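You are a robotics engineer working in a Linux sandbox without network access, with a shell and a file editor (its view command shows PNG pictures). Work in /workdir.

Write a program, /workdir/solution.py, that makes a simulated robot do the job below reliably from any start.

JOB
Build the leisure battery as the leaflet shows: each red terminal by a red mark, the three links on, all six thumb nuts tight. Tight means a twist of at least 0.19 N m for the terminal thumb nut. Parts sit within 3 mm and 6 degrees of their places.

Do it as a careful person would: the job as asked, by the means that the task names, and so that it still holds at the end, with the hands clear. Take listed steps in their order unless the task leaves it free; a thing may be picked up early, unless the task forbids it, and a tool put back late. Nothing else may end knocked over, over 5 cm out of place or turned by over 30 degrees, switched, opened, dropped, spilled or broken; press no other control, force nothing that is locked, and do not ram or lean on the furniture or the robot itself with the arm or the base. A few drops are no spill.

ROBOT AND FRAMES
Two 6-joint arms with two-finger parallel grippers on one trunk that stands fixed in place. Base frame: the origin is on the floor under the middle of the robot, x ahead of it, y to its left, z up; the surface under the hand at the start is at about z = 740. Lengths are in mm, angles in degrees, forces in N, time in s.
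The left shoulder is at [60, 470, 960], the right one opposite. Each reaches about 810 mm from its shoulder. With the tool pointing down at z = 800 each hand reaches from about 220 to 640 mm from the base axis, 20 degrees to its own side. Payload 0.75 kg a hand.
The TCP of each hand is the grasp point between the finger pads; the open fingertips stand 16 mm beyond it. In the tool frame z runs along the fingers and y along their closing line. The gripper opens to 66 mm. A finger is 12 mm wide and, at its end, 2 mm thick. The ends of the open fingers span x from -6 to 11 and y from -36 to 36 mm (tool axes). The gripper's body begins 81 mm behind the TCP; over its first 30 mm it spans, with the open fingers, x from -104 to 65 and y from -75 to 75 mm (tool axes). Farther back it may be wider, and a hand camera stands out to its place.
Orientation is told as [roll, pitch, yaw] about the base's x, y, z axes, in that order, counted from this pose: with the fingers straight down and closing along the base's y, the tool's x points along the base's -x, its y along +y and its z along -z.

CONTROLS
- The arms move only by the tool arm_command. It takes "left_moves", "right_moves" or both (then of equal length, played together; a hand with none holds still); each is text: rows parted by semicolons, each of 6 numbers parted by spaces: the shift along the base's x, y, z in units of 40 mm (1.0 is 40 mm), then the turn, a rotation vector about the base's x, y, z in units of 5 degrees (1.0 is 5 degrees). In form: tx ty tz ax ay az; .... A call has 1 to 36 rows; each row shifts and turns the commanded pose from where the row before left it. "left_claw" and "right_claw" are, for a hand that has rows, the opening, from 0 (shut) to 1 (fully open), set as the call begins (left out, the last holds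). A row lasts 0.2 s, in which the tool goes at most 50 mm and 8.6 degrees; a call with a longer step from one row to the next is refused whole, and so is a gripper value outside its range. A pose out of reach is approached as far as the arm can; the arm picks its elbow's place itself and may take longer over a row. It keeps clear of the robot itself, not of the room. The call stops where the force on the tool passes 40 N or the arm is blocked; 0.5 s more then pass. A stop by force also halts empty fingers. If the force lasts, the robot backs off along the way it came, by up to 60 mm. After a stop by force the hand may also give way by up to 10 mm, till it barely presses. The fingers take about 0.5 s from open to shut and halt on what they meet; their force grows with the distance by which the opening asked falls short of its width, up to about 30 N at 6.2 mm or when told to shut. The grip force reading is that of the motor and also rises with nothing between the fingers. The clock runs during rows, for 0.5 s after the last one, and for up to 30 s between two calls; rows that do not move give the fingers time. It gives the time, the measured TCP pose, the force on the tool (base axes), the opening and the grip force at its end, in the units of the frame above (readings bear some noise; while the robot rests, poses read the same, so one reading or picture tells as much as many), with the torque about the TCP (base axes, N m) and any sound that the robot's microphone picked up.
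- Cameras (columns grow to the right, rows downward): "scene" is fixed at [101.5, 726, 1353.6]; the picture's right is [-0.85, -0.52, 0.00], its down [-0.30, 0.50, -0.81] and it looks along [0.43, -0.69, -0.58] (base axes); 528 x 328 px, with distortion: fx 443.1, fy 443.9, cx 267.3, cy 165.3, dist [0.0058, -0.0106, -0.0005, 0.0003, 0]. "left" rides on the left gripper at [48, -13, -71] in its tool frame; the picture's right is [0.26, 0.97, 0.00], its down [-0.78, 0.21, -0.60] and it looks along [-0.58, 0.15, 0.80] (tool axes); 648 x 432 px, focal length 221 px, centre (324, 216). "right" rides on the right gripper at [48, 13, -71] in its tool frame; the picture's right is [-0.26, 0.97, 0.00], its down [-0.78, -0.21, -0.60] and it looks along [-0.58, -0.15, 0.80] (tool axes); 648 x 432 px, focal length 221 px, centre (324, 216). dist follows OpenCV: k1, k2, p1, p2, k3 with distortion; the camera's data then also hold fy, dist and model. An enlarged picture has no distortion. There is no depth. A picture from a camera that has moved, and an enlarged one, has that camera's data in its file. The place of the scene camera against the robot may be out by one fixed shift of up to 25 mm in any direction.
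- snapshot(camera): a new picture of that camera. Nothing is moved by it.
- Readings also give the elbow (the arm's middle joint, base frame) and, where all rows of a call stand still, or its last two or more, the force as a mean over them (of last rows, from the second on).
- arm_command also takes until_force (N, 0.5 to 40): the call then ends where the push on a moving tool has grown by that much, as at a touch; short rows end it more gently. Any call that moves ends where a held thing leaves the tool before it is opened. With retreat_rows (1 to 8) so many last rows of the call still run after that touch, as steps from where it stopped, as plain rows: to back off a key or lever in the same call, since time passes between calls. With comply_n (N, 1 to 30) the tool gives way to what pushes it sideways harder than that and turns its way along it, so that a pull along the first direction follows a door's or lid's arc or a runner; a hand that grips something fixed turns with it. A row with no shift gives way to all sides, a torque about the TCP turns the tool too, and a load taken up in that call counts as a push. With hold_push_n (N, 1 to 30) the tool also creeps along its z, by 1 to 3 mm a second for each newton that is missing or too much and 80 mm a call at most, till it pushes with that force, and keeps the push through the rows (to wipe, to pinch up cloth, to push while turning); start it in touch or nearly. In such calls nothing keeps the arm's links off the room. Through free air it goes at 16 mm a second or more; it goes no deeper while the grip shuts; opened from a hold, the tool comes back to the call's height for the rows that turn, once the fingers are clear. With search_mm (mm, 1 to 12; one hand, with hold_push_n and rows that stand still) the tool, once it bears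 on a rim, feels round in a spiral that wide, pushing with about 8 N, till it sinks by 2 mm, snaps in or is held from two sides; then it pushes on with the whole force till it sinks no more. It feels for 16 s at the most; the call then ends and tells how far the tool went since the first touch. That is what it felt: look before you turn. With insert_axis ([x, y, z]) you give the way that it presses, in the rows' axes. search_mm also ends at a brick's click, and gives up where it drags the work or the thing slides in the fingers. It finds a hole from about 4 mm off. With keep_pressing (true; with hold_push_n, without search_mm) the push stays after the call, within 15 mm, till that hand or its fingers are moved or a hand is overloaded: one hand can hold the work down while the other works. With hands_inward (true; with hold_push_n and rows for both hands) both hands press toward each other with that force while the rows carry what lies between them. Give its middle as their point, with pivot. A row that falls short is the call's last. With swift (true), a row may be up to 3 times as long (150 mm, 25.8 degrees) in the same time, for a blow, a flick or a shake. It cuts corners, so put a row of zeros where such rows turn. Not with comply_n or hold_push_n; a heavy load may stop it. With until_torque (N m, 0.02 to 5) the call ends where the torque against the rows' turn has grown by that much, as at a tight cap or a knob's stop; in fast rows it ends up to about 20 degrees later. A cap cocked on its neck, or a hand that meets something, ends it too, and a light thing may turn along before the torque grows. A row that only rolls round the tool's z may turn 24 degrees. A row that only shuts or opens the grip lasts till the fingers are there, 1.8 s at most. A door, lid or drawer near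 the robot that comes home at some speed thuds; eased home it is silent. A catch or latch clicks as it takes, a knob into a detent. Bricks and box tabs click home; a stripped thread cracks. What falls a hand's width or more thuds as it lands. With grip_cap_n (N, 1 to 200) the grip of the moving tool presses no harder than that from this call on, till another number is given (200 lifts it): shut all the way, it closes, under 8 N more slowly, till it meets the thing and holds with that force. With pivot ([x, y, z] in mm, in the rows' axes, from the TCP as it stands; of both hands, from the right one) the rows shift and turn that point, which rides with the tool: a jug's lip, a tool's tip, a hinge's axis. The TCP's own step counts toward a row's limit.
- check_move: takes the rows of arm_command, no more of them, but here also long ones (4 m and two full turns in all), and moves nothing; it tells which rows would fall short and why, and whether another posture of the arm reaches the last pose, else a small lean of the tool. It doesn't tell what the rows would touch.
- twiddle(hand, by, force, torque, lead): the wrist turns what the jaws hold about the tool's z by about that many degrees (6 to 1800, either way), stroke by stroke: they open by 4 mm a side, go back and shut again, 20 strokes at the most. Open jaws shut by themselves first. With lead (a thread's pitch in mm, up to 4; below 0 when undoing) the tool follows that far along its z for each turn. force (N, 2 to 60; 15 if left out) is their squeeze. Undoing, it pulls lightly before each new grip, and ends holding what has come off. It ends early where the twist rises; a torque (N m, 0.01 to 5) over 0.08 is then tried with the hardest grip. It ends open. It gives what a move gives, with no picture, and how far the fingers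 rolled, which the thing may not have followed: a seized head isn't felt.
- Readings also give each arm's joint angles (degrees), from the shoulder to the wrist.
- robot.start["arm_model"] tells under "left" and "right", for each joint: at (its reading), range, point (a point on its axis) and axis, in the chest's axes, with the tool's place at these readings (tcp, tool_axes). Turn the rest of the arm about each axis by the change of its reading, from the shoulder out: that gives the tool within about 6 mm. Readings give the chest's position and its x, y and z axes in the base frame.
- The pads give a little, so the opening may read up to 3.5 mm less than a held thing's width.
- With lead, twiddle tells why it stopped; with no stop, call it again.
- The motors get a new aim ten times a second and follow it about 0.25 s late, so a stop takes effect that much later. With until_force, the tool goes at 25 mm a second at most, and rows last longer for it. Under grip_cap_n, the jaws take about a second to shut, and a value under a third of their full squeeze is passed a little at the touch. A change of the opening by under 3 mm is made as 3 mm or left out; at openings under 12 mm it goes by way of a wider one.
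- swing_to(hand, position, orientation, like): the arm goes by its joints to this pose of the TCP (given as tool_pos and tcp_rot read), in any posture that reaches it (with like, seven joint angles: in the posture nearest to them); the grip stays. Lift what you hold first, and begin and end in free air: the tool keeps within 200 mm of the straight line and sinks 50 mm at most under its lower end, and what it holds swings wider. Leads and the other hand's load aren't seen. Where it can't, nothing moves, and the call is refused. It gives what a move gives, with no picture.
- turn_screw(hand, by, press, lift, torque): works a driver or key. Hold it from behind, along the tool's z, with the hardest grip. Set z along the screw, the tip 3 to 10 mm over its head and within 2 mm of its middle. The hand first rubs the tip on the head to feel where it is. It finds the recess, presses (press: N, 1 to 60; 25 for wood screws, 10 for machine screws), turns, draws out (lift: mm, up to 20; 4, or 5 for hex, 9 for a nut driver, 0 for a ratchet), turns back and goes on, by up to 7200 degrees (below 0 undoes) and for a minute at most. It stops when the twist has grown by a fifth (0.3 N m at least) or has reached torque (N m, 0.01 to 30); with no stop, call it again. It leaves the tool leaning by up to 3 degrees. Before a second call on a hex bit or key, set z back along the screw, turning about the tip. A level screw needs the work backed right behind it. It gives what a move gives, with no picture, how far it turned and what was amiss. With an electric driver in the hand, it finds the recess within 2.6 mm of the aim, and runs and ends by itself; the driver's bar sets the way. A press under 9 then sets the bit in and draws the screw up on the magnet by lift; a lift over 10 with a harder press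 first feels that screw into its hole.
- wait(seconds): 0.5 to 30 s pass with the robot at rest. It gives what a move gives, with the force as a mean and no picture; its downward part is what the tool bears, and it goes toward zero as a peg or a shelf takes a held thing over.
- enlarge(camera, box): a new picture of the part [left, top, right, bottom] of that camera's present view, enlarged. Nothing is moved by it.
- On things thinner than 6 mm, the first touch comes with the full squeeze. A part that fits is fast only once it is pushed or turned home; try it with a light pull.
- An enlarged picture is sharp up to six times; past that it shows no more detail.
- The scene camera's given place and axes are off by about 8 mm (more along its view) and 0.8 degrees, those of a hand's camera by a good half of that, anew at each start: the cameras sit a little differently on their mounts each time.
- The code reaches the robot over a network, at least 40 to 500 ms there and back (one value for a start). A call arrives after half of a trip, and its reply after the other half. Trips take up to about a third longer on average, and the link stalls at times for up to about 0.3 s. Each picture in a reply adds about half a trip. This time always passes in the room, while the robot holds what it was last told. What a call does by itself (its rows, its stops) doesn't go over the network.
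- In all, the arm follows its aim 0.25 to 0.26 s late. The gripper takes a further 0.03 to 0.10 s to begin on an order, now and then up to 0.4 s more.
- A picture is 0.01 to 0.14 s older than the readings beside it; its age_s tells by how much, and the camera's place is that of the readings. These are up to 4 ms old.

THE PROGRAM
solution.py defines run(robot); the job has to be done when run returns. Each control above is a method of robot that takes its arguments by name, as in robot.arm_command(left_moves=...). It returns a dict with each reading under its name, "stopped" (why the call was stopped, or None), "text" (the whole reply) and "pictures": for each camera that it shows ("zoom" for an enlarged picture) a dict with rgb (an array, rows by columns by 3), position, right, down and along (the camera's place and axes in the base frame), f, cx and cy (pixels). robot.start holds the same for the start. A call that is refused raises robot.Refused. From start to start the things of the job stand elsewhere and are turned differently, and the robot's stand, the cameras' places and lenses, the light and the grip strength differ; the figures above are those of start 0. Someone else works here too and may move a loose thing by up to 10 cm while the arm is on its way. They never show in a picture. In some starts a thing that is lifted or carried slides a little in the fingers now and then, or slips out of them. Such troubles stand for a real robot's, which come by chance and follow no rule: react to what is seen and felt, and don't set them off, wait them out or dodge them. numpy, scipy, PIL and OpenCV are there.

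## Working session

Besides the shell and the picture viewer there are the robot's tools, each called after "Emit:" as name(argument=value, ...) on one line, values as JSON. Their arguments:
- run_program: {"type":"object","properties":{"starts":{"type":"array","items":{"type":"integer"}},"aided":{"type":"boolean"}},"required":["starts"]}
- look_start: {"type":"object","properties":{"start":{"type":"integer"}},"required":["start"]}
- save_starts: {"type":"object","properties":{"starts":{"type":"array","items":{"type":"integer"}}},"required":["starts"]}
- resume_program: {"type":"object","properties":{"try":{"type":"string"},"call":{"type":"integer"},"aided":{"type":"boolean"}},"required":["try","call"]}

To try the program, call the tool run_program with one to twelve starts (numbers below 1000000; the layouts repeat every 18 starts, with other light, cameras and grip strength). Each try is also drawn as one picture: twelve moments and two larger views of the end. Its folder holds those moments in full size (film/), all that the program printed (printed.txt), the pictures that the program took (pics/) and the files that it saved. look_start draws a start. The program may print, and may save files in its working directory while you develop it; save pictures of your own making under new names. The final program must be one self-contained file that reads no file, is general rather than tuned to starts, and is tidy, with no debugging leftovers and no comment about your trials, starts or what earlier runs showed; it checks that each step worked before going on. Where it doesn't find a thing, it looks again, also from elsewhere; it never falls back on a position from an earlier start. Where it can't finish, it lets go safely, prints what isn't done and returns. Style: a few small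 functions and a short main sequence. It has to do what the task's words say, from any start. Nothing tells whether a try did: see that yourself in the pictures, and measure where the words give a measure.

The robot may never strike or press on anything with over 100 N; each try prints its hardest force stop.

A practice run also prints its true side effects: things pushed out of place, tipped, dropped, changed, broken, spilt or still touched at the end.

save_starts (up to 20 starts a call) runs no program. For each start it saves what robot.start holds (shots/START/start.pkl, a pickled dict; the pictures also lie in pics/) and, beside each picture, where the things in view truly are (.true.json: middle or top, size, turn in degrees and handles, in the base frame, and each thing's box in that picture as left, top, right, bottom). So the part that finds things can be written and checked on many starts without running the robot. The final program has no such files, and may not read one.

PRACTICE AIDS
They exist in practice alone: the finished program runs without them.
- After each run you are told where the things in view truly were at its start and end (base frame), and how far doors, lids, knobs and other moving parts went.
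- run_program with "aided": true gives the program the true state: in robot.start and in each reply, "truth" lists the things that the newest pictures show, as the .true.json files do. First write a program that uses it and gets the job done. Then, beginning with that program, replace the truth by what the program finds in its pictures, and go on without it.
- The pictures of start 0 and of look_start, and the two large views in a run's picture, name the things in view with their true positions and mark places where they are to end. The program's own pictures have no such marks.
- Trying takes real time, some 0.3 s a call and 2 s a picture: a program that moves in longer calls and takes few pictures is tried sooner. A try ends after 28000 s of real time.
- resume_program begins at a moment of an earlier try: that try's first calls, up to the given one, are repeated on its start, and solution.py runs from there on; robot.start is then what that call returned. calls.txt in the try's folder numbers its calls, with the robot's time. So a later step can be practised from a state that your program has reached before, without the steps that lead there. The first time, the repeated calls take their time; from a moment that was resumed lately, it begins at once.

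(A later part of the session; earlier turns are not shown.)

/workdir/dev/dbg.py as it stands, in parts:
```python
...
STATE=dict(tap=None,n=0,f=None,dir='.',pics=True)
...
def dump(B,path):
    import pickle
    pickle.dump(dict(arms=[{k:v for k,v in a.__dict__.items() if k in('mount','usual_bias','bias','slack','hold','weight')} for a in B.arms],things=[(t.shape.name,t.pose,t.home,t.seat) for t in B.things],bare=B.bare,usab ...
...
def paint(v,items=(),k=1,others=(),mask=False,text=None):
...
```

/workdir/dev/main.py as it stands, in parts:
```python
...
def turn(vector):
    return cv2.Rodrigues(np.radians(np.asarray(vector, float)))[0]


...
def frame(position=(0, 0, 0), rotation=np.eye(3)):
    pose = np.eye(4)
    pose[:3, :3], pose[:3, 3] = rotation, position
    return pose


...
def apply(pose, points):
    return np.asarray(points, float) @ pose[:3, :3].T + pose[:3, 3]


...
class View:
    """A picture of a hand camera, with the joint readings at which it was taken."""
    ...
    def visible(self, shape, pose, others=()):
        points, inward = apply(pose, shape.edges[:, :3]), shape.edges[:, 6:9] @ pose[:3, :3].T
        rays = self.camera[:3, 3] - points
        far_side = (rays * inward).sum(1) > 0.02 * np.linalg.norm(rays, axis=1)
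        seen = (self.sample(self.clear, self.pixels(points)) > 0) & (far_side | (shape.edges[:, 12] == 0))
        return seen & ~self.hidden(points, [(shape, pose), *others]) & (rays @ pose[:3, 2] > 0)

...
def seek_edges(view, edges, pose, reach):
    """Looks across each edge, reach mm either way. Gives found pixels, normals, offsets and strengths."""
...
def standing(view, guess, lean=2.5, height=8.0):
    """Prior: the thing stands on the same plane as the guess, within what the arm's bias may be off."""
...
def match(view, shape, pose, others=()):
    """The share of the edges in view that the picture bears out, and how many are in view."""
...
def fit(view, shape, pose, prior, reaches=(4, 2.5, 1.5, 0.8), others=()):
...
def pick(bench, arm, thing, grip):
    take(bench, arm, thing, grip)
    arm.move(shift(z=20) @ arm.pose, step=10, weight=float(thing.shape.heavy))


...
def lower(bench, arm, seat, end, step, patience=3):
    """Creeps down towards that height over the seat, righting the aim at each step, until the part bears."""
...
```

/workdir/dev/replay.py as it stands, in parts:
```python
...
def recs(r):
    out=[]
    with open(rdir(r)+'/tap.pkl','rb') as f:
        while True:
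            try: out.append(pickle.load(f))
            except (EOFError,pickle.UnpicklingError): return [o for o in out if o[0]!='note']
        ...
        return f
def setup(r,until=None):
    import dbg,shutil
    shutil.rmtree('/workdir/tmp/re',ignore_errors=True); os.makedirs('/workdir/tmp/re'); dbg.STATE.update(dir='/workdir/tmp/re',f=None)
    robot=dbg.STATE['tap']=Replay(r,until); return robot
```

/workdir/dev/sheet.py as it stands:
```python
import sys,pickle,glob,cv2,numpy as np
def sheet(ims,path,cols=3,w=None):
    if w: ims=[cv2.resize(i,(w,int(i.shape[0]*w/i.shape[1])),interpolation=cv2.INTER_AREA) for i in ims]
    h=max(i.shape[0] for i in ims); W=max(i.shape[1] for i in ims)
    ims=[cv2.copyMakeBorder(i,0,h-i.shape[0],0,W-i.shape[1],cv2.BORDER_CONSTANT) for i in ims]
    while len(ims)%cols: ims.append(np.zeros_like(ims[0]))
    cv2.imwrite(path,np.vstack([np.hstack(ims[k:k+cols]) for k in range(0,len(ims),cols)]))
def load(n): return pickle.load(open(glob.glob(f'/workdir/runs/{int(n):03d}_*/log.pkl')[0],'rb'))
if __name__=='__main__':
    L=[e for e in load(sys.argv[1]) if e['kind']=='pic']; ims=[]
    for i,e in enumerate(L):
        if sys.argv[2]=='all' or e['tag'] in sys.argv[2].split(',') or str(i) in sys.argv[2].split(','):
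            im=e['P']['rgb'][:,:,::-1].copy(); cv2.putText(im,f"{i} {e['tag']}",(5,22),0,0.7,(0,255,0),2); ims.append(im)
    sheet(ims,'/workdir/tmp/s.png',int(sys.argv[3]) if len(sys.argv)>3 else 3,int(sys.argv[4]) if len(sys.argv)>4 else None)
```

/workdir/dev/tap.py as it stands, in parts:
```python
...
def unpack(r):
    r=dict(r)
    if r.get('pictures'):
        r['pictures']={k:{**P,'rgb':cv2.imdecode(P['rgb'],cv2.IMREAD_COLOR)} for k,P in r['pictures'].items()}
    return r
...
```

View /workdir/tmp/s.png

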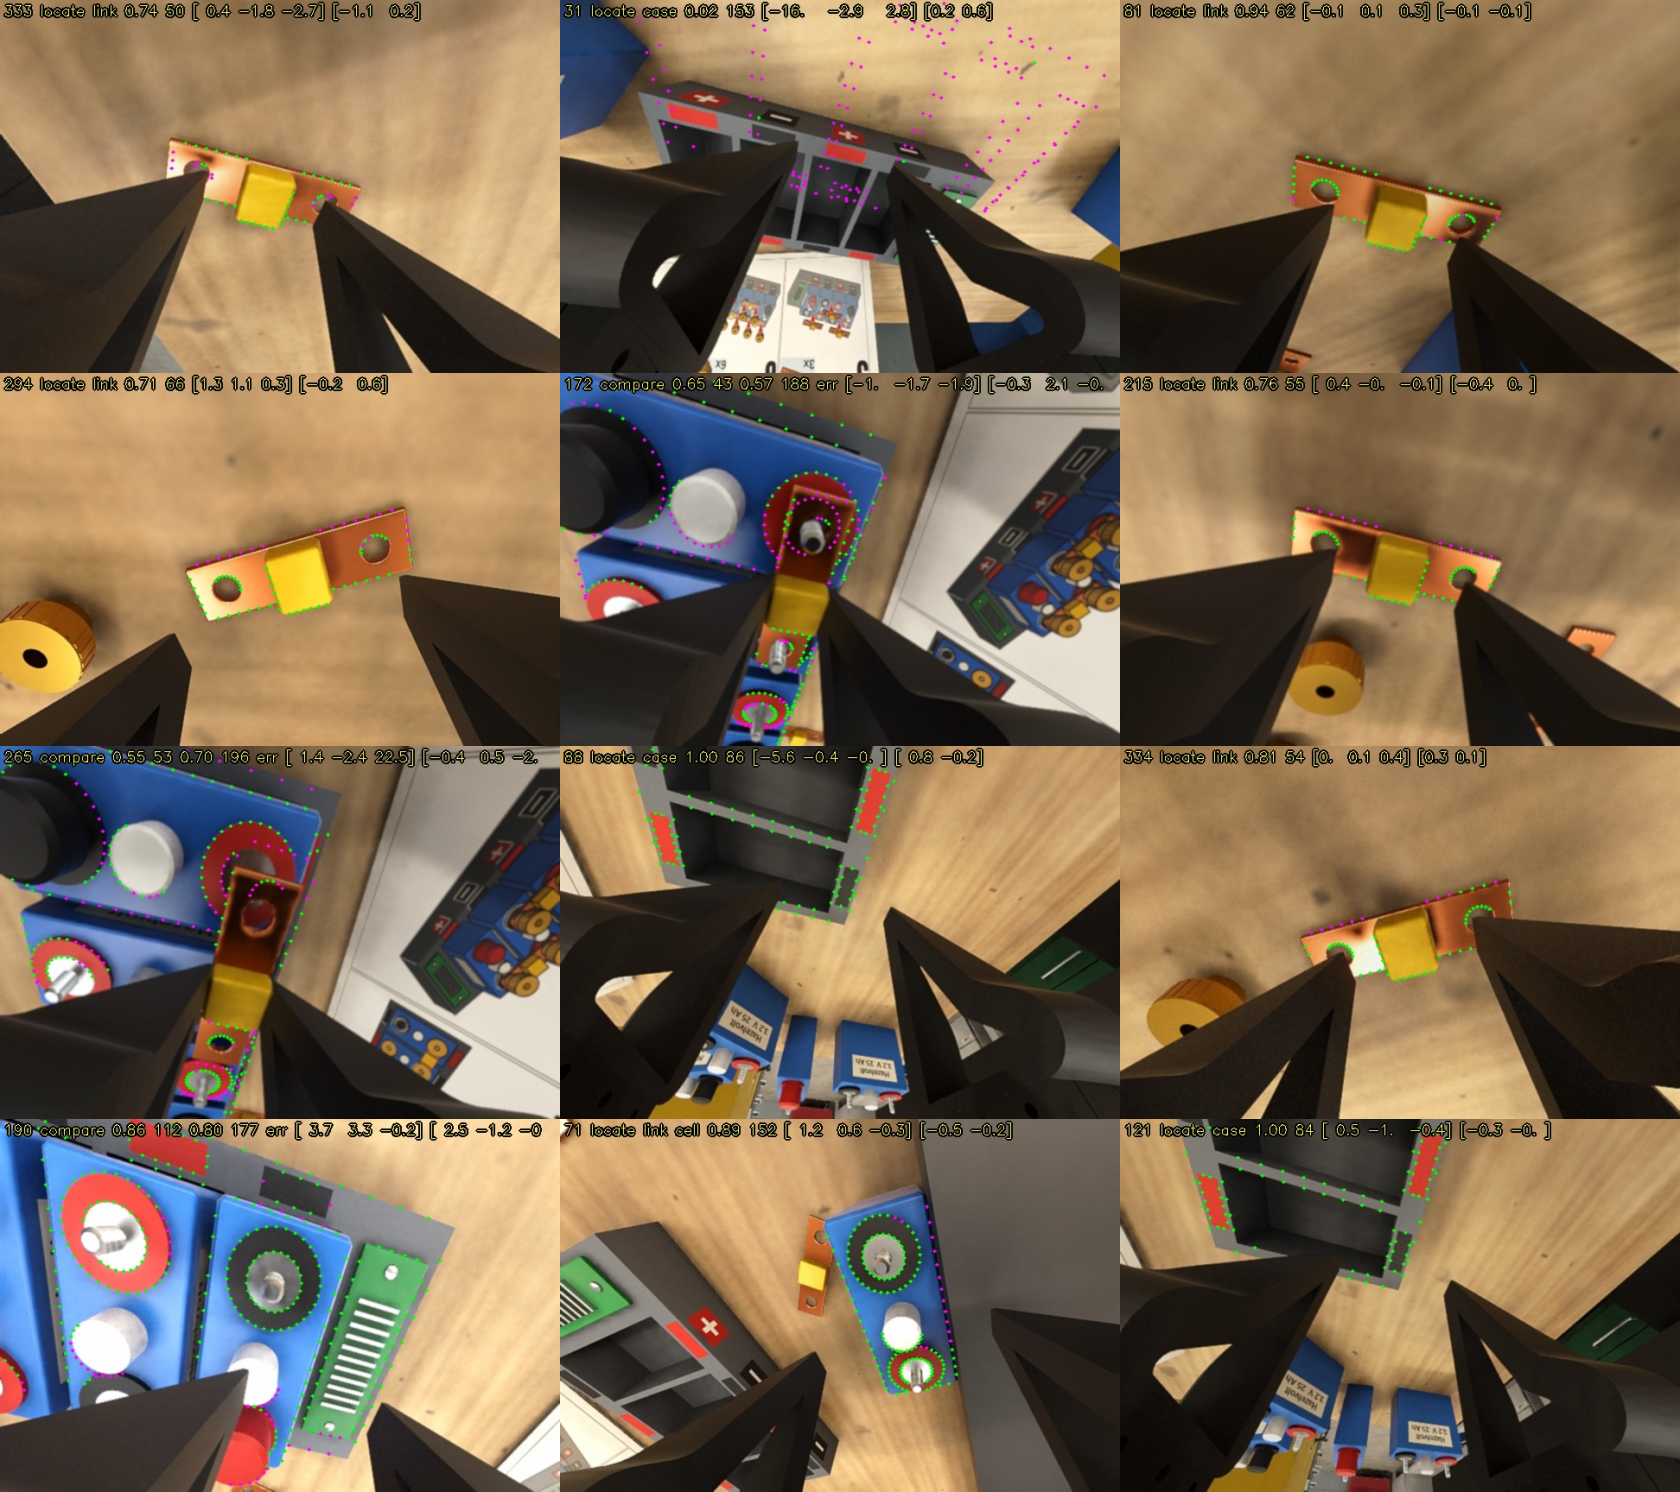

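```bash
cd /workdir/dev; python3 - <<'E'
from replay import *
R=recs('27_1')
print(R[31][0],R[31][2].keys())
for n in (0,20,31):
    for t in R[n][2].get('truth',[]):
        if 'case' in str(t).lower() or n==31: print(n,t)
R=recs('27_3')
for t in R[172][2]['truth']: print(t)
print({k:v for k,v in R[172][2]['pictures']['zoom'].items() if k!='rgb'})
E
cat /workdir/runs/027_start3/dbg.txt | grep -v reach | sed -n 1,200p | cut -c1-200 | tail -70
```

```text
enlarge dict_keys(['stopped', 'text', '1.00 times; it has an f, cx and cy of its own', 'truth', 'pictures'])
0 {'name': 'cell case', 'centre': [483.0, 200.0, 764.0], 'size': [228.0, 118.0, 49.0], 'yaw': 71.0, 'tilt': 0, 'foot_top_z': [740.0, 789.0]}
20 {'name': 'cell case', 'centre': [483.0, 200.0, 764.0], 'size': [228.0, 118.0, 49.0], 'yaw': 71.0, 'tilt': 0, 'foot_top_z': [740.0, 789.0]}
31 {'name': 'cell case', 'centre': [533.0, 163.0, 764.0], 'size': [228.0, 118.0, 49.0], 'yaw': 72.0, 'tilt': 0, 'foot_top_z': [740.0, 789.0]}
31 {'name': 'minus end cell', 'centre': [338.0, 416.0, 791.0], 'size': [40.0, 90.0, 102.0], 'yaw': -29.0, 'tilt': 0, 'foot_top_z': [740.0, 842.0]}
31 {'name': 'link cell', 'centre': [338.0, 251.0, 789.0], 'size': [40.0, 90.0, 98.0], 'yaw': -25.0, 'tilt': 0, 'foot_top_z': [740.0, 838.0]}
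31 {'name': 'link cell', 'centre': [431.0, 7.0, 789.0], 'size': [40.0, 90.0, 98.0], 'yaw': -148.0, 'tilt': 0, 'foot_top_z': [740.0, 838.0]}
31 {'name': 'plus end cell', 'centre': [546.0, 444.0, 791.0], 'size': [40.0, 90.0, 102.0], 'yaw': -83.0, 'tilt': 0, 'foot_top_z': [740.0, 842.0]}
31 {'name': 'copper cell link', 'centre': [337.0, 41.0, 746.0], 'size': [66.0, 18.0, 13.0], 'yaw': -146.0, 'tilt': 0, 'foot_top_z': [740.0, 753.0]}
31 {'name': 'copper cell link', 'centre': [392.0, -104.0, 746.0], 'size': [66.0, 18.0, 13.0], 'yaw': -72.0, 'tilt': 0, 'foot_top_z': [740.0, 753.0]}
31 {'name': 'copper cell link', 'centre': [549.0, -47.0, 746.0], 'size': [66.0, 18.0, 13.0], 'yaw': 139.0, 'tilt': 0, 'foot_top_z': [740.0, 753.0]}
31 {'name': 'terminal thumb nut', 'centre': [406.0, -292.0, 751.0], 'size': [25.0, 25.0, 22.0], 'yaw': -116.0, 'tilt': 0, 'foot_top_z': [740.0, 762.0]}
31 {'name': 'terminal thumb nut', 'centre': [319.0, -234.0, 751.0], 'size': [25.0, 25.0, 22.0], 'yaw': -77.0, 'tilt': 0, 'foot_top_z': [740.0, 762.0]}
31 {'name': 'terminal thumb nut', 'centre': [590.0, -132.0, 751.0], 'size': [25.0, 25.0, 22.0], 'yaw': -158.0, 'tilt': 0, 'foot_top_z': [740.0, 762.0]}
31 {'name': 'terminal thumb nut', 'centre': [414.0, -180.0, 751.0], 'size': [25.0, 25.0, 22.0], 'yaw': -72.0, 'tilt': 0, 'foot_top_z': [740.0, 762.0]}
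31 {'name': 'terminal thumb nut', 'centre': [488.0, -275.0, 751.0], 'size': [25.0, 25.0, 22.0], 'yaw': 150.0, 'tilt': 0, 'foot_top_z': [740.0, 762.0]}
31 {'name': 'terminal thumb nut', 'centre': [616.0, -179.0, 751.0], 'size': [25.0, 25.0, 22.0], 'yaw': -77.0, 'tilt': 0, 'foot_top_z': [740.0, 762.0]}
31 {'name': 'battery leaflet', 'centre': [748.0, -1.0, 873.0], 'size': [420.0, 193.0, 265.0], 'yaw': -89.0, 'tilt': 0, 'foot_top_z': [740.0, 1005.0]}
31 {'name': 'small burner crown', 'centre': [366.0, -477.0, 750.0], 'size': [42.0, 53.0, 20.0], 'yaw': -130.0, 'tilt': 0, 'foot_top_z': [740.0, 760.0]}
{'name': 'cell case', 'centre': [446.0, 179.0, 764.0], 'size': [228.0, 118.0, 49.0], 'yaw': -104.0, 'tilt': 0, 'foot_top_z': [740.0, 789.0]}
{'name': 'minus end cell', 'centre': [467.0, 263.0, 798.0], 'size': [40.0, 90.0, 102.0], 'yaw': -104.0, 'tilt': 0, 'foot_top_z': [747.0, 849.0]}
{'name': 'link cell', 'centre': [445.0, 173.0, 796.0], 'size': [40.0, 90.0, 98.0], 'yaw': -104.0, 'tilt': 0, 'foot_top_z': [747.0, 845.0]}
{'name': 'link cell', 'centre': [456.0, 218.0, 796.0], 'size': [40.0, 90.0, 98.0], 'yaw': 76.0, 'tilt': 0, 'foot_top_z': [747.0, 845.0]}
{'name': 'plus end cell', 'centre': [434.0, 129.0, 798.0], 'size': [40.0, 90.0, 102.0], 'yaw': 76.0, 'tilt': 0, 'foot_top_z': [747.0, 849.0]}
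{'name': 'copper cell link', 'centre': [490.0, 234.0, 838.0], 'size': [66.0, 18.0, 13.0], 'yaw': -104.0, 'tilt': 0, 'foot_top_z': [831.0, 845.0]}
{'name': 'copper cell link', 'centre': [388.0, -45.0, 746.0], 'size': [66.0, 18.0, 13.0], 'yaw': -92.0, 'tilt': 0, 'foot_top_z': [740.0, 753.0]}
{'name': 'copper cell link', 'centre': [495.0, 8.0, 746.0], 'size': [66.0, 18.0, 13.0], 'yaw': 162.0, 'tilt': 0, 'foot_top_z': [740.0, 753.0]}
{'name': 'terminal thumb nut', 'centre': [272.0, -111.0, 751.0], 'size': [25.0, 25.0, 22.0], 'yaw': 47.0, 'tilt': 0, 'foot_top_z': [740.0, 762.0]}
{'name': 'terminal thumb nut', 'centre': [293.0, -40.0, 751.0], 'size': [25.0, 25.0, 22.0], 'yaw': 46.0, 'tilt': 0, 'foot_top_z': [740.0, 762.0]}
{'name': 'terminal thumb nut', 'centre': [386.0, -194.0, 751.0], 'size': [25.0, 25.0, 22.0], 'yaw': 77.0, 'tilt': 0, 'foot_top_z': [740.0, 762.0]}
{'name': 'terminal thumb nut', 'centre': [431.0, -91.0, 751.0], 'size': [25.0, 25.0, 22.0], 'yaw': 22.0, 'tilt': 0, 'foot_top_z': [740.0, 762.0]}
{'name': 'terminal thumb nut', 'centre': [506.0, -111.0, 751.0], 'size': [25.0, 25.0, 22.0], 'yaw': -11.0, 'tilt': 0, 'foot_top_z': [740.0, 762.0]}
{'name': 'terminal thumb nut', 'centre': [563.0, 4.0, 751.0], 'size': [25.0, 25.0, 22.0], 'yaw': -59.0, 'tilt': 0, 'foot_top_z': [740.0, 762.0]}
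{'name': 'battery leaflet', 'centre': [663.0, 281.0, 873.0], 'size': [420.0, 193.0, 265.0], 'yaw': -94.0, 'tilt': 0, 'foot_top_z': [740.0, 1005.0]}
{'name': 'large burner lid', 'centre': [330.0, -290.0, 747.0], 'size': [56.0, 56.0, 14.0], 'yaw': -90.0, 'tilt': 0, 'foot_top_z': [740.0, 754.0]}
{'position': array([493.7, 283.9, 918.3]), 'right': array([ 0.9986, -0.0509, -0.0113]), 'down': array([-0.0341, -0.8015,  0.5971]), 'along': array([-0.0394, -0.5959, -0.8021]), 'f': 309.7, 'cx': 274.9, 'cy': 303.0, 'age_s': 0.034}
93 locate link cell 0.98 147 [ 0.6 -0.2  0.3] [-0.  0.]
95 grasp link cell 15.60 26.10 [ 0.   0.2 -0.4]
99 compare 0.90 110 0.68 354 err [28.9  9.8 59.5] [ 1.5 -0.7  0.2] case [-5.  13.9  0.1] hold [  2.6   1.7 101.4]
102 compare 0.88 108 0.69 309 err [-0.2 -2.3 52.4] [-2.9  5.7  0.4] case [-0.1 -0.3 -0.3] hold [  2.7   2.2 101.4]
107 dip 0 -19.27
108 lower [-0.7  2.  12.8] [ 8.1 -3.1 -7.5]
109 lower [-0.8  0.4  7.8] [ 1.3  2.1 -3. ]
110 lower [-0.7  0.7  3.1] [ 1.8  1.5 -2.8]
111 lower [-0.9  0.4  0.5] [-2.1  5.6  6. ]
112 lower [-0.9  0.4 -0.4] [-4.7  7.2 17.1]
113 lower [-0.7  2.9 -3.6] [-7.6 11.3 15.7]
114 compare 0.93 113 0.71 143 err [-2.3  1.9 -0.8] [1.2 1.3 0. ] case [0.1 1.1 0.8] hold [ 3.7  4.9 97.6]
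114 RESULT cell 0
117 compare 0.95 148 0.71 219 err [-2.   2.7 -0.2] [1.9 1.2 0. ] case [-0.3 -0.7 -0.6] hold [ -2.8  18.5 128.8]
117 DONE 10 172.60
117 fetch plus cell 6.70 [486.1 347.3]
120 locate plus cell 0.81 149 [ 3.8 -1.9  0.8] [-0.2  1.5]
122 locate plus cell 0.81 123 [ 0.3 -0.5  0.3] [-0.1  0.4]
125 grasp plus cell 15.60 26.80 [ 0.5 -0.5  0.5]
129 compare 0.76 85 0.67 381 err [-27.4  -2.7  60.3] [ 0.1  2.  -0. ] case [ 4.9 12.4  0.7] hold [  0.3   0.3 100.1]
131 compare 0.74 85 0.72 360 err [-0.7  4.1 52.5] [ 3.  -5.4  0.8] case [-0.4  0.2 -0.3] hold [  0.    0.8 100.2]
136 dip 0 -18.94
137 lower [-0.1 -1.8 13.3] [ 6.  -2.9 -8.2]
138 lower [0.2 0.  7.5] [-0.1  1.6 -2.9]
139 lower [ 0.5 -0.2  1.8] [ 0.9  1.1 -4.1]
140 lower [ 0.4 -0.1  0.8] [-3.4  5.8  4.9]
141 lower [ 1.3 -0.8  0.7] [-8.6  9.5 12.6]
142 compare 0.78 90 0.80 152 err [ 1.5 -1.3 -0. ] [-0.9 -0.8 -0.1] case [0.6 1.  1.3] hold [ -1.5   2.3 100.2]
142 RESULT cell 0
145 compare 0.83 130 0.73 228 err [ 1.4 -1.9  0.4] [-1.3 -0.8 -0.2] case [-0.6 -1.3 -1. ] hold [ -3.4   9.4 132.9]
145 DONE 9 217.80
145 fetch link 5.57 [320.4   6.1]
149 locate link 0.89 64 [ 5.2 -0.9 -2.2] [-1.1 -0.1]
152 locate link 0.91 64 [0.6 0.6 0.3] [-0.4 -0.2]
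156 grasp link 17.30 25.70 [-2.5  1.2  0. ]
160 compare 0.87 53 0.61 174 err [ 2.  -5.6 27.2] [ 0.7 -1.2  0.2] case [-3.3 -6.6  5.3] hold [ 2.2  0.1 18.1]
162 compare 0.87 54 0.66 193 err [-0.6 -0.4 18.9] [ 0.  -1.3 -0.4] case [-0.6 -1.7  1. ] hold [ 2.2  0.1 18.2]
163 lower [-1.1  0.3 18. ] [ 5.5 -3.7 -0.6]
164 lower [-0.1  0.2 13.1] [ 0.2 -0.3  1.9]
165 lower [-1.4  1.4  9.8] [-5.2  3.9 -0.6]
166 lower [0.3 0.6 7.5] [-4.8  1.6  0.6]
167 lower [-0.1 -0.6  6.3] [-1.3  0.7  2.8]
168 lower [ 0.2 -0.1  3.5] [ 1.4 -0.5  2.4]
169 lower [ 0.1 -0.5  2.8] [-1.7  1.3  1.2]
170 lower [0.3 0.2 0.5] [-1.8  1.   0.5]
171 lower [-0.  -0.6 -0.7] [-4.   3.2  4.8]
172 compare 0.65 43 0.57 188 err [-1.  -1.7 -1.9] [-0.3  2.1 -0.8] case [-0.4  1.6  0.7] hold [ 1.4  0.7 18.9]
172 TROUBLE 9 the case is not where it was
176 put 0.93 54 [0.3 0.3 0.6] 1.72
210 survey 2 16 case 452 176 -104; nut 435 -92 -0; nut 390 -195 3; nut 297 -42 5; link 315 -2 175; nut 276 -111 -0; nut 510 -112 6; link 499 7 162; nut 566 2 0; link 392 -44 88; [ 0.1 -0.2  0.  -0.4 -
210 carry link left 0.00 [315.5  -1.9] [312.  12.]
213 locate link 0.79 66 [ 2.6  4.8 -2.5] [-0.7  0.1]
215 locate link 0.76 55 [ 0.4 -0.  -0.1] [-0.4  0. ]
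215 TROUBLE 9 the link is not where it was
245 survey 3 16 case 451 176 -104; nut 296 -41 0; nut 433 -92 -0; link 392 -46 88; nut 276 -113 0; nut 389 -195 -0; nut 511 -112 -0; link 500 6 161; link 314 1 175; nut 565 2 -0; [ 0.1 -0.2  0.  -0.4 
245 fetch link 5.63 [313.8   0.5]
248 locate link 0.83 64 [ 4.4  2.6 -3.9] [-0.9 -0.3]
250 locate link 0.88 64 [0.6 0.2 0.1] [-0.5 -0.1]
252 grasp link 17.20 26.00 [-0.5  0.7 -0.1]
256 compare 0.81 53 0.67 172 err [ 2.9 -4.8 28.1] [-1.3 -1.5 -0.5] case [-2.8 -5.8  5.7] hold [ 2.5  0.2 17.9]
258 compare 0.62 53 0.68 198 err [ 4.8  1.2 27.1] [-0.1 -2.2  1.7] case [-0.6 -1.5  1.1] hold [ 8.5 -1.4  9.5]
259 lower [ 0.2 -0.8 25.1] [-2.2  1.5  0.2]
260 lower [ 0.5  0.4 23. ] [-2.1  2.2  0.1]
261 lower [ 1.2 -0.2 21.8] [ 0.7 -0.1  6. ]
262 lower [ 0.9 -0.7 21.4] [-1.1  2.6 10.6]
263 lower [ 0.9 -0.7 21.4] [-3.2  3.2  7.2]
264 lower [ 0.8 -0.8 21.4] [-5.6  4.4 11.9]
265 compare 0.55 53 0.70 196 err [ 1.4 -2.4 22.5] [-0.4  0.5 -2.7] case [ 0.4  0.3 -0.5] hold [ 8.9 -0.4  8.9]
265 TROUBLE 9 the link is not as it should be
269 put 0.53 51 [2.5 1.5 2.9] 3.69
```

```bash
cd /workdir/dev; cat > collect.py <<'E'
"""collect.py RUN_start ... : replays and stores every track() call with the truth -> tmp/ds_RUN_start.pkl"""
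import sys,pickle,copy
from replay import *
import dbg, main
for r in sys.argv[1:]:
    robot=setup(r); dbg.STATE['pics']=False; out=[]
    track0=main.track
    def track(view,shape,guess,others=(),lean=2.5,height=8.0):
        s=track0(view,shape,guess,others,lean,height)
        out.append(dict(n=robot.n,caller=sys._getframe(1).f_code.co_name,side=view.arm.side,mount=view.arm.mount,bias=view.arm.bias.copy(),camera=view.camera.copy(),
            shape=shape,guess=guess,others=list(others),lean=lean,height=height,pose=s.pose,share=s.share,count=s.count,gap=view.gap))
        return s
    main.track=track
    try: main.run(robot)
    except End as e: print('end',e)
    main.track=track0
    pickle.dump(out,open('/workdir/tmp/ds_%s.pkl'%r,'wb')); print(r,robot.n,len(robot.R),len(out))
E
python3 - <<'E'
from replay import *
for s in (0,1,3,11,12,15):
    R=recs('27_%d'%s)
    P=R[0][2]['pictures']['left']; print(s,{k:v for k,v in P.items() if k in('f','cx','cy','fy','dist','model')})
E
(time python3 collect.py 27_0 27_1 27_3) > /tmp/c1.txt 2>&1 & (time python3 collect.py 27_12 27_15 27_11) 2>&1 | tail -20; wait; cat /tmp/c1.txt
```

```text
0 {'f': 220.8, 'cx': 324.0, 'cy': 216.0}
1 {'f': 220.8, 'cx': 324.0, 'cy': 216.0}
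3 {'f': 220.8, 'cx': 324.0, 'cy': 216.0}
11 {'f': 220.8, 'cx': 324.0, 'cy': 216.0}
12 {'f': 220.8, 'cx': 324.0, 'cy': 216.0}
15 {'f': 220.8, 'cx': 324.0, 'cy': 216.0}
Looking again: the case is not where it was
Looking again: the case is not where it was
Looking again: the case is not where it was
Not done: minus cell, link cell, link cell, plus cell, link, link, link, nut, nut, nut, nut, nut, nut
27_12 158 159 15
Looking again: the link is not where it was
Looking again: the case is not to be seen
Looking again: the case is not to be seen
Not done: link, nut, nut, nut, nut, nut, nut
27_15 472 473 86
Looking again: the fingers missed the link cell
Looking again: the fingers missed the link cell
Looking again: the fingers missed the link cell
Not done: minus cell, link cell, link cell, plus cell, link, link, link, nut, nut, nut, nut, nut, nut
27_11 199 200 6

real	3m8.507s
user	3m7.744s
sys	0m0.674s
Looking again: the plus cell does not sit right
Looking again: the case is not to be seen
Looking again: the link is not where it was
Not done: link, link, link, nut, nut, nut, nut, nut, nut
27_0 337 338 58
Looking again: the case is not where it was
Looking again: the link is not where it was
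Traceback (most recent call last):
  File "/workdir/dev/collect.py", line 14, in <module>
    try: main.run(robot)
         ~~~~~~~~^^^^^^^
  File "/workdir/dev/main.py", line 1230, in run
    DBG("DONE", len(steps), max(a.reply["t"] for a in bench.arms), save=bench)  #DBG
    ~~~^^^^^^^^^^^^^^^^^^^^^^^^^^^^^^^^^^^^^^^^^^^^^^^^^^^^^^^^^^^^^^^^^^^^^^^
  File "/workdir/dev/dbg.py", line 24, in DBG
    if (save or bench) is not None: dump(save or bench,STATE['dir']+'/ov/%04d_state.pkl'%n)
                                    ~~~~^^^^^^^^^^^^^^^^^^^^^^^^^^^^^^^^^^^^^^^^^^^^^^^^^^^
  File "/workdir/dev/dbg.py", line 18, in dump
    pickle.dump(dict(arms=[{k:v for k,v in a.__dict__.items() if k in('mount','usual_bias','bias','slack','hold','weight')} for a in B.arms],things=[(t.shape.name,t.pose,t.home,t.seat) for t in B.things],bare=B.bare,usable=B.usable,surveys=B.surveys),open(path,'wb'))
                                                                                                                                                                                                                                                           ~~~~^^^^^^^^^^^
FileNotFoundError: [Errno 2] No such file or directory: '/workdir/tmp/re/ov/0173_state.pkl'

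real	2m5.621s
user	2m4.371s
sys	0m0.463s
```

```bash
cd /workdir/dev; sed -i "s#def setup(r,until=None):#def setup(r,until=None,d='/workdir/tmp/re'):#; s#shutil.rmtree('/workdir/tmp/re',ignore_errors=True); os.makedirs('/workdir/tmp/re'); dbg.STATE.update(dir='/workdir/tmp/re',f=None)#shutil.rmtree(d,ignore_errors=True); os.makedirs(d); dbg.STATE.update(dir=d,f=None)#" replay.py; sed -i "s#robot=setup(r);#robot=setup(r,d='/workdir/tmp/re_'+r);#" collect.py
(python3 collect.py 27_1) > /tmp/c1.txt 2>&1 & (python3 collect.py 27_3) 2>&1 | tail -1; wait; tail -1 /tmp/c1.txt
cat > ds.py <<'E'
import pickle,sys
from replay import *
import main as M, dbg
class FakeArm(M.Arm):
    def __init__(s,side,R):
        class Rb: start=R[0][2]
        super().__init__(Rb,side)
def load(r,pick=lambda d:True):
    R=recs(r); D=[d for d in pickle.load(open('/workdir/tmp/ds_%s.pkl'%r,'rb')) if pick(d)]; V={}
    for d in D:
        if d['n'] not in V:
            a=FakeArm(d['side'],R); a.mount,a.bias,a.gap=d['mount'],d['bias'],d['gap']; a.usual_bias=d['bias']
            rep=unpack(R[d['n']][2]); V[d['n']]=M.View(a,list(rep['pictures'].values())[0])
        d['view']=V[d['n']]; d['truth']=R[d['n']][2].get('truth'); d['run']=r
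    return D
E
cat > t1.py <<'E'
from ds import *
from scipy import optimize
np.set_printoptions(precision=2,suppress=True,linewidth=200)
for r in ('27_0','27_1','27_3','27_15'):
    D=load(r,lambda d:d['shape'].name=='case' and len(d['shape'].edges)>600 and d['caller']=='compare')
    # try focal scale, principal point and radial distortion
    out=[]
    for d in D[::3]:
        v=d['view']; f0=v.f; c0=v.centre.copy(); row=[]
        for k in (0.94,0.96,0.98,1,1.02,1.04,1.06):
            v.f=f0*k
            p=d['pose'].copy(); pc=v.to_camera@p
            mid=M.apply(pc,(0,0,85)); pc[2,3]+=mid[2]*(k-1); p=v.camera@pc
            p=M.fit(v,d['shape'],p,M.standing(v,p,10,50),(4,2.5,1.5,1,0.7,0.7),d['others'])
            row.append(M.match(v,d['shape'],p,d['others'])[0])
        v.f=f0; out.append(row)
    print(r,len(out),np.mean(out,0))
E
python3 t1.py
```

```text
27_3 277 278 60
27_1 298 299 63
27_0 5 [0.53 0.57 0.63 0.72 0.77 0.77 0.69]
27_1 4 [0.57 0.65 0.72 0.79 0.81 0.74 0.61]
27_3 5 [0.56 0.62 0.7  0.69 0.73 0.71 0.65]
27_15 6 [0.62 0.68 0.74 0.76 0.77 0.7  0.63]
```

```bash
cd /workdir/dev; cat > t2.py <<'E'
from ds import *
from scipy import optimize, sparse
np.set_printoptions(precision=2,suppress=True,linewidth=200)
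def bundle(D,free=(0,1,2,3),verbose=True):
    # params: k, dcx, dcy (in units of f), k1 ; per view 6
    poses=[d['pose'].copy() for d in D]; g=np.zeros(4)
    def proj(v,P,g):
        p=M.apply(v.to_camera,P); n=p[:,:2]/p[:,2:]
        n=n*(1+g[3]*(n**2).sum(1,keepdims=True))
        return (n*(1+g[0])+g[1:3])*v.f+v.centre
    for it,reach in enumerate((3,2,1.5,1,0.8,0.8)):
        obs=[]
        for d,p in zip(D,poses):
            v=d['view']; v.pixels=lambda P,v=v,g=g.copy():proj(v,np.asarray(P).reshape(-1,3),g).reshape(np.shape(P)[:-1]+(2,))
            e=d['shape'].edges[v.visible(d['shape'],p,d['others'])]
            found,normal,off,st=M.seek_edges(v,e,p,reach); ok=st>0.03
            dep=M.apply(v.to_camera@p,e[:,:3])[:,2]
            obs.append((e[ok],found[ok],normal[ok],dep[ok]/v.f))
        def res(x):
            gg=np.zeros(4); gg[list(free)]=x[:len(free)]; out=[]
            for k,(d,p,(e,f,n,s)) in enumerate(zip(D,poses,obs)):
                y=x[len(free)+6*k:][:6]; q=p@M.frame(y[:3],M.turn(y[3:]))
                out.append(((proj(d['view'],M.apply(q,e[:,:3]),gg)-f)*n).sum(1)*s)
            return np.concatenate(out)
        S=sparse.lil_matrix((sum(len(o[0]) for o in obs),len(free)+6*len(D)),dtype=int); S[:,:len(free)]=1; a=0
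        for k,o in enumerate(obs): S[a:a+len(o[0]),len(free)+6*k:len(free)+6*k+6]=1; a+=len(o[0])
        sol=optimize.least_squares(res,np.r_[g[list(free)],np.zeros(6*len(D))],loss='cauchy',f_scale=reach/3,jac_sparsity=S,x_scale=np.r_[[0.01]*len(free),np.tile([1,1,1,.5,.5,.5],len(D))],max_nfev=20)
        g[list(free)]=sol.x[:len(free)]
        poses=[p@M.frame(y[:3],M.turn(y[3:])) for p,y in zip(poses,sol.x[len(free):].reshape(-1,6))]
    for d in D:
        v=d['view']; v.pixels=lambda P,v=v,g=g.copy():proj(v,np.asarray(P).reshape(-1,3),g).reshape(np.shape(P)[:-1]+(2,))
    sh=[M.match(d['view'],d['shape'],p,d['others'])[0] for d,p in zip(D,poses)]
    if verbose: print(free,'g%',g*100,'share',np.mean(sh).round(3),'was',np.mean([d['share'] for d in D]).round(3),'med',np.median(abs(sol.fun)).round(3))
    return g,poses,obs,sol.fun
if __name__=='__main__':
  for r in ('27_0','27_1','27_3','27_15'):
    for name,pick in (('empty',lambda d:d['shape'].name=='case' and len(d['shape'].edges)<300),('cell',lambda d:d['shape'].kind=='cell' and d['caller']=='locate'),('full',lambda d:d['shape'].name=='case' and len(d['shape'].edges)>600)):
        for free in ((0,),(0,1,2)):
            D=load(r,lambda d:pick(d) and d['share']>0.55 and d['side']=='left')[:10]
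            print(r,name,len(D),end=' '); bundle(D,free)
E
time python3 t2.py
```

```text
27_0 empty 7 (0,) g% [-0.01  0.    0.    0.  ] share 0.949 was 0.952 med 0.049
27_0 empty 7 (0, 1, 2) g% [-0.    0.01 -0.    0.  ] share 0.946 was 0.952 med 0.048
27_0 cell 10 (0,) g% [0.2 0.  0.  0. ] share 0.933 was 0.929 med 0.094
27_0 cell 10 (0, 1, 2) g% [ 0.1   0.05 -0.05  0.  ] share 0.931 was 0.929 med 0.093
27_0 full 10 (0,) g% [0.92 0.   0.   0.  ] share 0.773 was 0.745 med 0.143
27_0 full 10 (0, 1, 2) g% [ 0.38 -0.22  0.01  0.  ] share 0.758 was 0.745 med 0.157
27_1 empty 7 (0,) g% [-0.03  0.    0.    0.  ] share 0.987 was 0.986 med 0.062
27_1 empty 7 (0, 1, 2) g% [-0.01 -0.    0.01  0.  ] share 0.986 was 0.986 med 0.062
27_1 cell 10 (0,) g% [-0.05  0.    0.    0.  ] share 0.919 was 0.919 med 0.097
27_1 cell 10 (0, 1, 2) g% [-0.04  0.02  0.03  0.  ] share 0.915 was 0.919 med 0.1
27_1 full 10 (0,) g% [0.52 0.   0.   0.  ] share 0.817 was 0.801 med 0.141
27_1 full 10 (0, 1, 2) g% [ 0.23 -0.06 -0.01  0.  ] share 0.811 was 0.801 med 0.148
27_3 empty 4 (0,) g% [0.06 0.   0.   0.  ] share 0.994 was 0.994 med 0.064
27_3 empty 4 (0, 1, 2) g% [ 0.06 -0.01 -0.04  0.  ] share 0.994 was 0.994 med 0.065
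27_3 cell 8 (0,) g% [0.22 0.   0.   0.  ] share 0.887 was 0.884 med 0.107
27_3 cell 8 (0, 1, 2) g% [ 0.12  0.06 -0.07  0.  ] share 0.886 was 0.884 med 0.106
27_3 full 10 (0,) g% [0.27 0.   0.   0.  ] share 0.697 was 0.699 med 0.177
27_3 full 10 (0, 1, 2) g% [0.17 0.08 0.14 0.  ] share 0.7 was 0.699 med 0.175
27_15 empty 7 (0,) g% [-0.12  0.    0.    0.  ] share 0.955 was 0.955 med 0.091
27_15 empty 7 (0, 1, 2) g% [-0.06 -0.    0.05  0.  ] share 0.957 was 0.955 med 0.092
27_15 cell 10 (0,) g% [0.15 0.   0.   0.  ] share 0.907 was 0.907 med 0.091
27_15 cell 10 (0, 1, 2) g% [ 0.08  0.04 -0.03  0.  ] share 0.91 was 0.907 med 0.093
27_15 full 10 (0,) g% [0.63 0.   0.   0.  ] share 0.783 was 0.77 med 0.144
27_15 full 10 (0, 1, 2) g% [ 0.32 -0.06 -0.03  0.  ] share 0.776 was 0.77 med 0.149
real	0m28.187s
user	0m27.960s
sys	0m0.404s
```

```bash
cd /workdir/dev; sed -i 's/,jac_sparsity=S,x_scale/,x_scale/; s/max_nfev=20/max_nfev=8/' t2.py; time python3 t2.py
```

```text
27_0 empty 7 (0,) g% [-0.06  0.    0.    0.  ] share 0.948 was 0.952 med 0.049
27_0 empty 7 (0, 1, 2) g% [-8.86 -0.06 -5.89  0.  ] share 0.926 was 0.952 med 0.045
27_0 cell 10 (0,) g% [1.17 0.   0.   0.  ] share 0.934 was 0.929 med 0.089
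27_0 cell 10 (0, 1, 2) g% [ 0.66  0.57 -0.26  0.  ] share 0.933 was 0.929 med 0.089
27_0 full 10 (0,) g% [2.23 0.   0.   0.  ] share 0.798 was 0.745 med 0.131
27_0 full 10 (0, 1, 2) g% [2.63 0.02 0.96 0.  ] share 0.797 was 0.745 med 0.132
27_1 empty 7 (0,) g% [-0.16  0.    0.    0.  ] share 0.985 was 0.986 med 0.062
27_1 empty 7 (0, 1, 2) g% [-4.47  0.17 -3.18  0.  ] share 0.984 was 0.986 med 0.06
27_1 cell 10 (0,) g% [-0.24  0.    0.    0.  ] share 0.918 was 0.919 med 0.097
27_1 cell 10 (0, 1, 2) g% [-4.43  1.52 -3.28  0.  ] share 0.923 was 0.919 med 0.092
27_1 full 10 (0,) g% [1.27 0.   0.   0.  ] share 0.819 was 0.801 med 0.131
27_1 full 10 (0, 1, 2) g% [1.47 0.15 0.35 0.  ] share 0.815 was 0.801 med 0.131
27_3 empty 4 (0,) g% [0.27 0.   0.   0.  ] share 0.989 was 0.994 med 0.061
27_3 empty 4 (0, 1, 2) g% [1.58 0.7  0.62 0.  ] share 0.99 was 0.994 med 0.064
27_3 cell 8 (0,) g% [2.16 0.   0.   0.  ] share 0.893 was 0.884 med 0.113
27_3 cell 8 (0, 1, 2) g% [ 0.71  0.75 -0.78  0.  ] share 0.889 was 0.884 med 0.107
27_3 full 10 (0,) g% [1.18 0.   0.   0.  ] share 0.715 was 0.699 med 0.174
27_3 full 10 (0, 1, 2) g% [2.68 0.05 2.53 0.  ] share 0.749 was 0.699 med 0.165
27_15 empty 7 (0,) g% [-0.52  0.    0.    0.  ] share 0.957 was 0.955 med 0.088
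27_15 empty 7 (0, 1, 2) g% [-1.47  0.05 -0.69  0.  ] share 0.957 was 0.955 med 0.088
27_15 cell 10 (0,) g% [1.08 0.   0.   0.  ] share 0.908 was 0.907 med 0.093
27_15 cell 10 (0, 1, 2) g% [ 0.34  0.37 -0.48  0.  ] share 0.912 was 0.907 med 0.091
27_15 full 10 (0,) g% [1.74 0.   0.   0.  ] share 0.796 was 0.77 med 0.137
27_15 full 10 (0, 1, 2) g% [2.08 0.05 0.59 0.  ] share 0.801 was 0.77 med 0.133
real	0m38.205s
user	1m9.459s
sys	0m0.427s
```

```bash
cd /workdir/dev; cat > t3.py <<'E'
from ds import *
import cv2
from sheet import sheet
ims=[]
for r,ns in (('27_3',(160,256)),('27_15',None)):
    D=load(r,lambda d:d['shape'].name=='case' and len(d['shape'].edges)>700)
    for d in D:
        if (ns and d['n'] in ns) or (not ns and d in (D[2],D[-1])):
            ims.append(dbg.paint(d['view'],[(d['shape'],d['pose'])],k=2,others=d['others'],text='%s %d %.2f'%(r,d['n'],d['share'])))
sheet(ims,'/workdir/tmp/s.png',2,1000)
E
sed -i 's/d in (D\[2\],D\[-1\])/(d is D[2] or d is D[-1])/' t3.py; python3 t3.py
```

```text
(no output)
```

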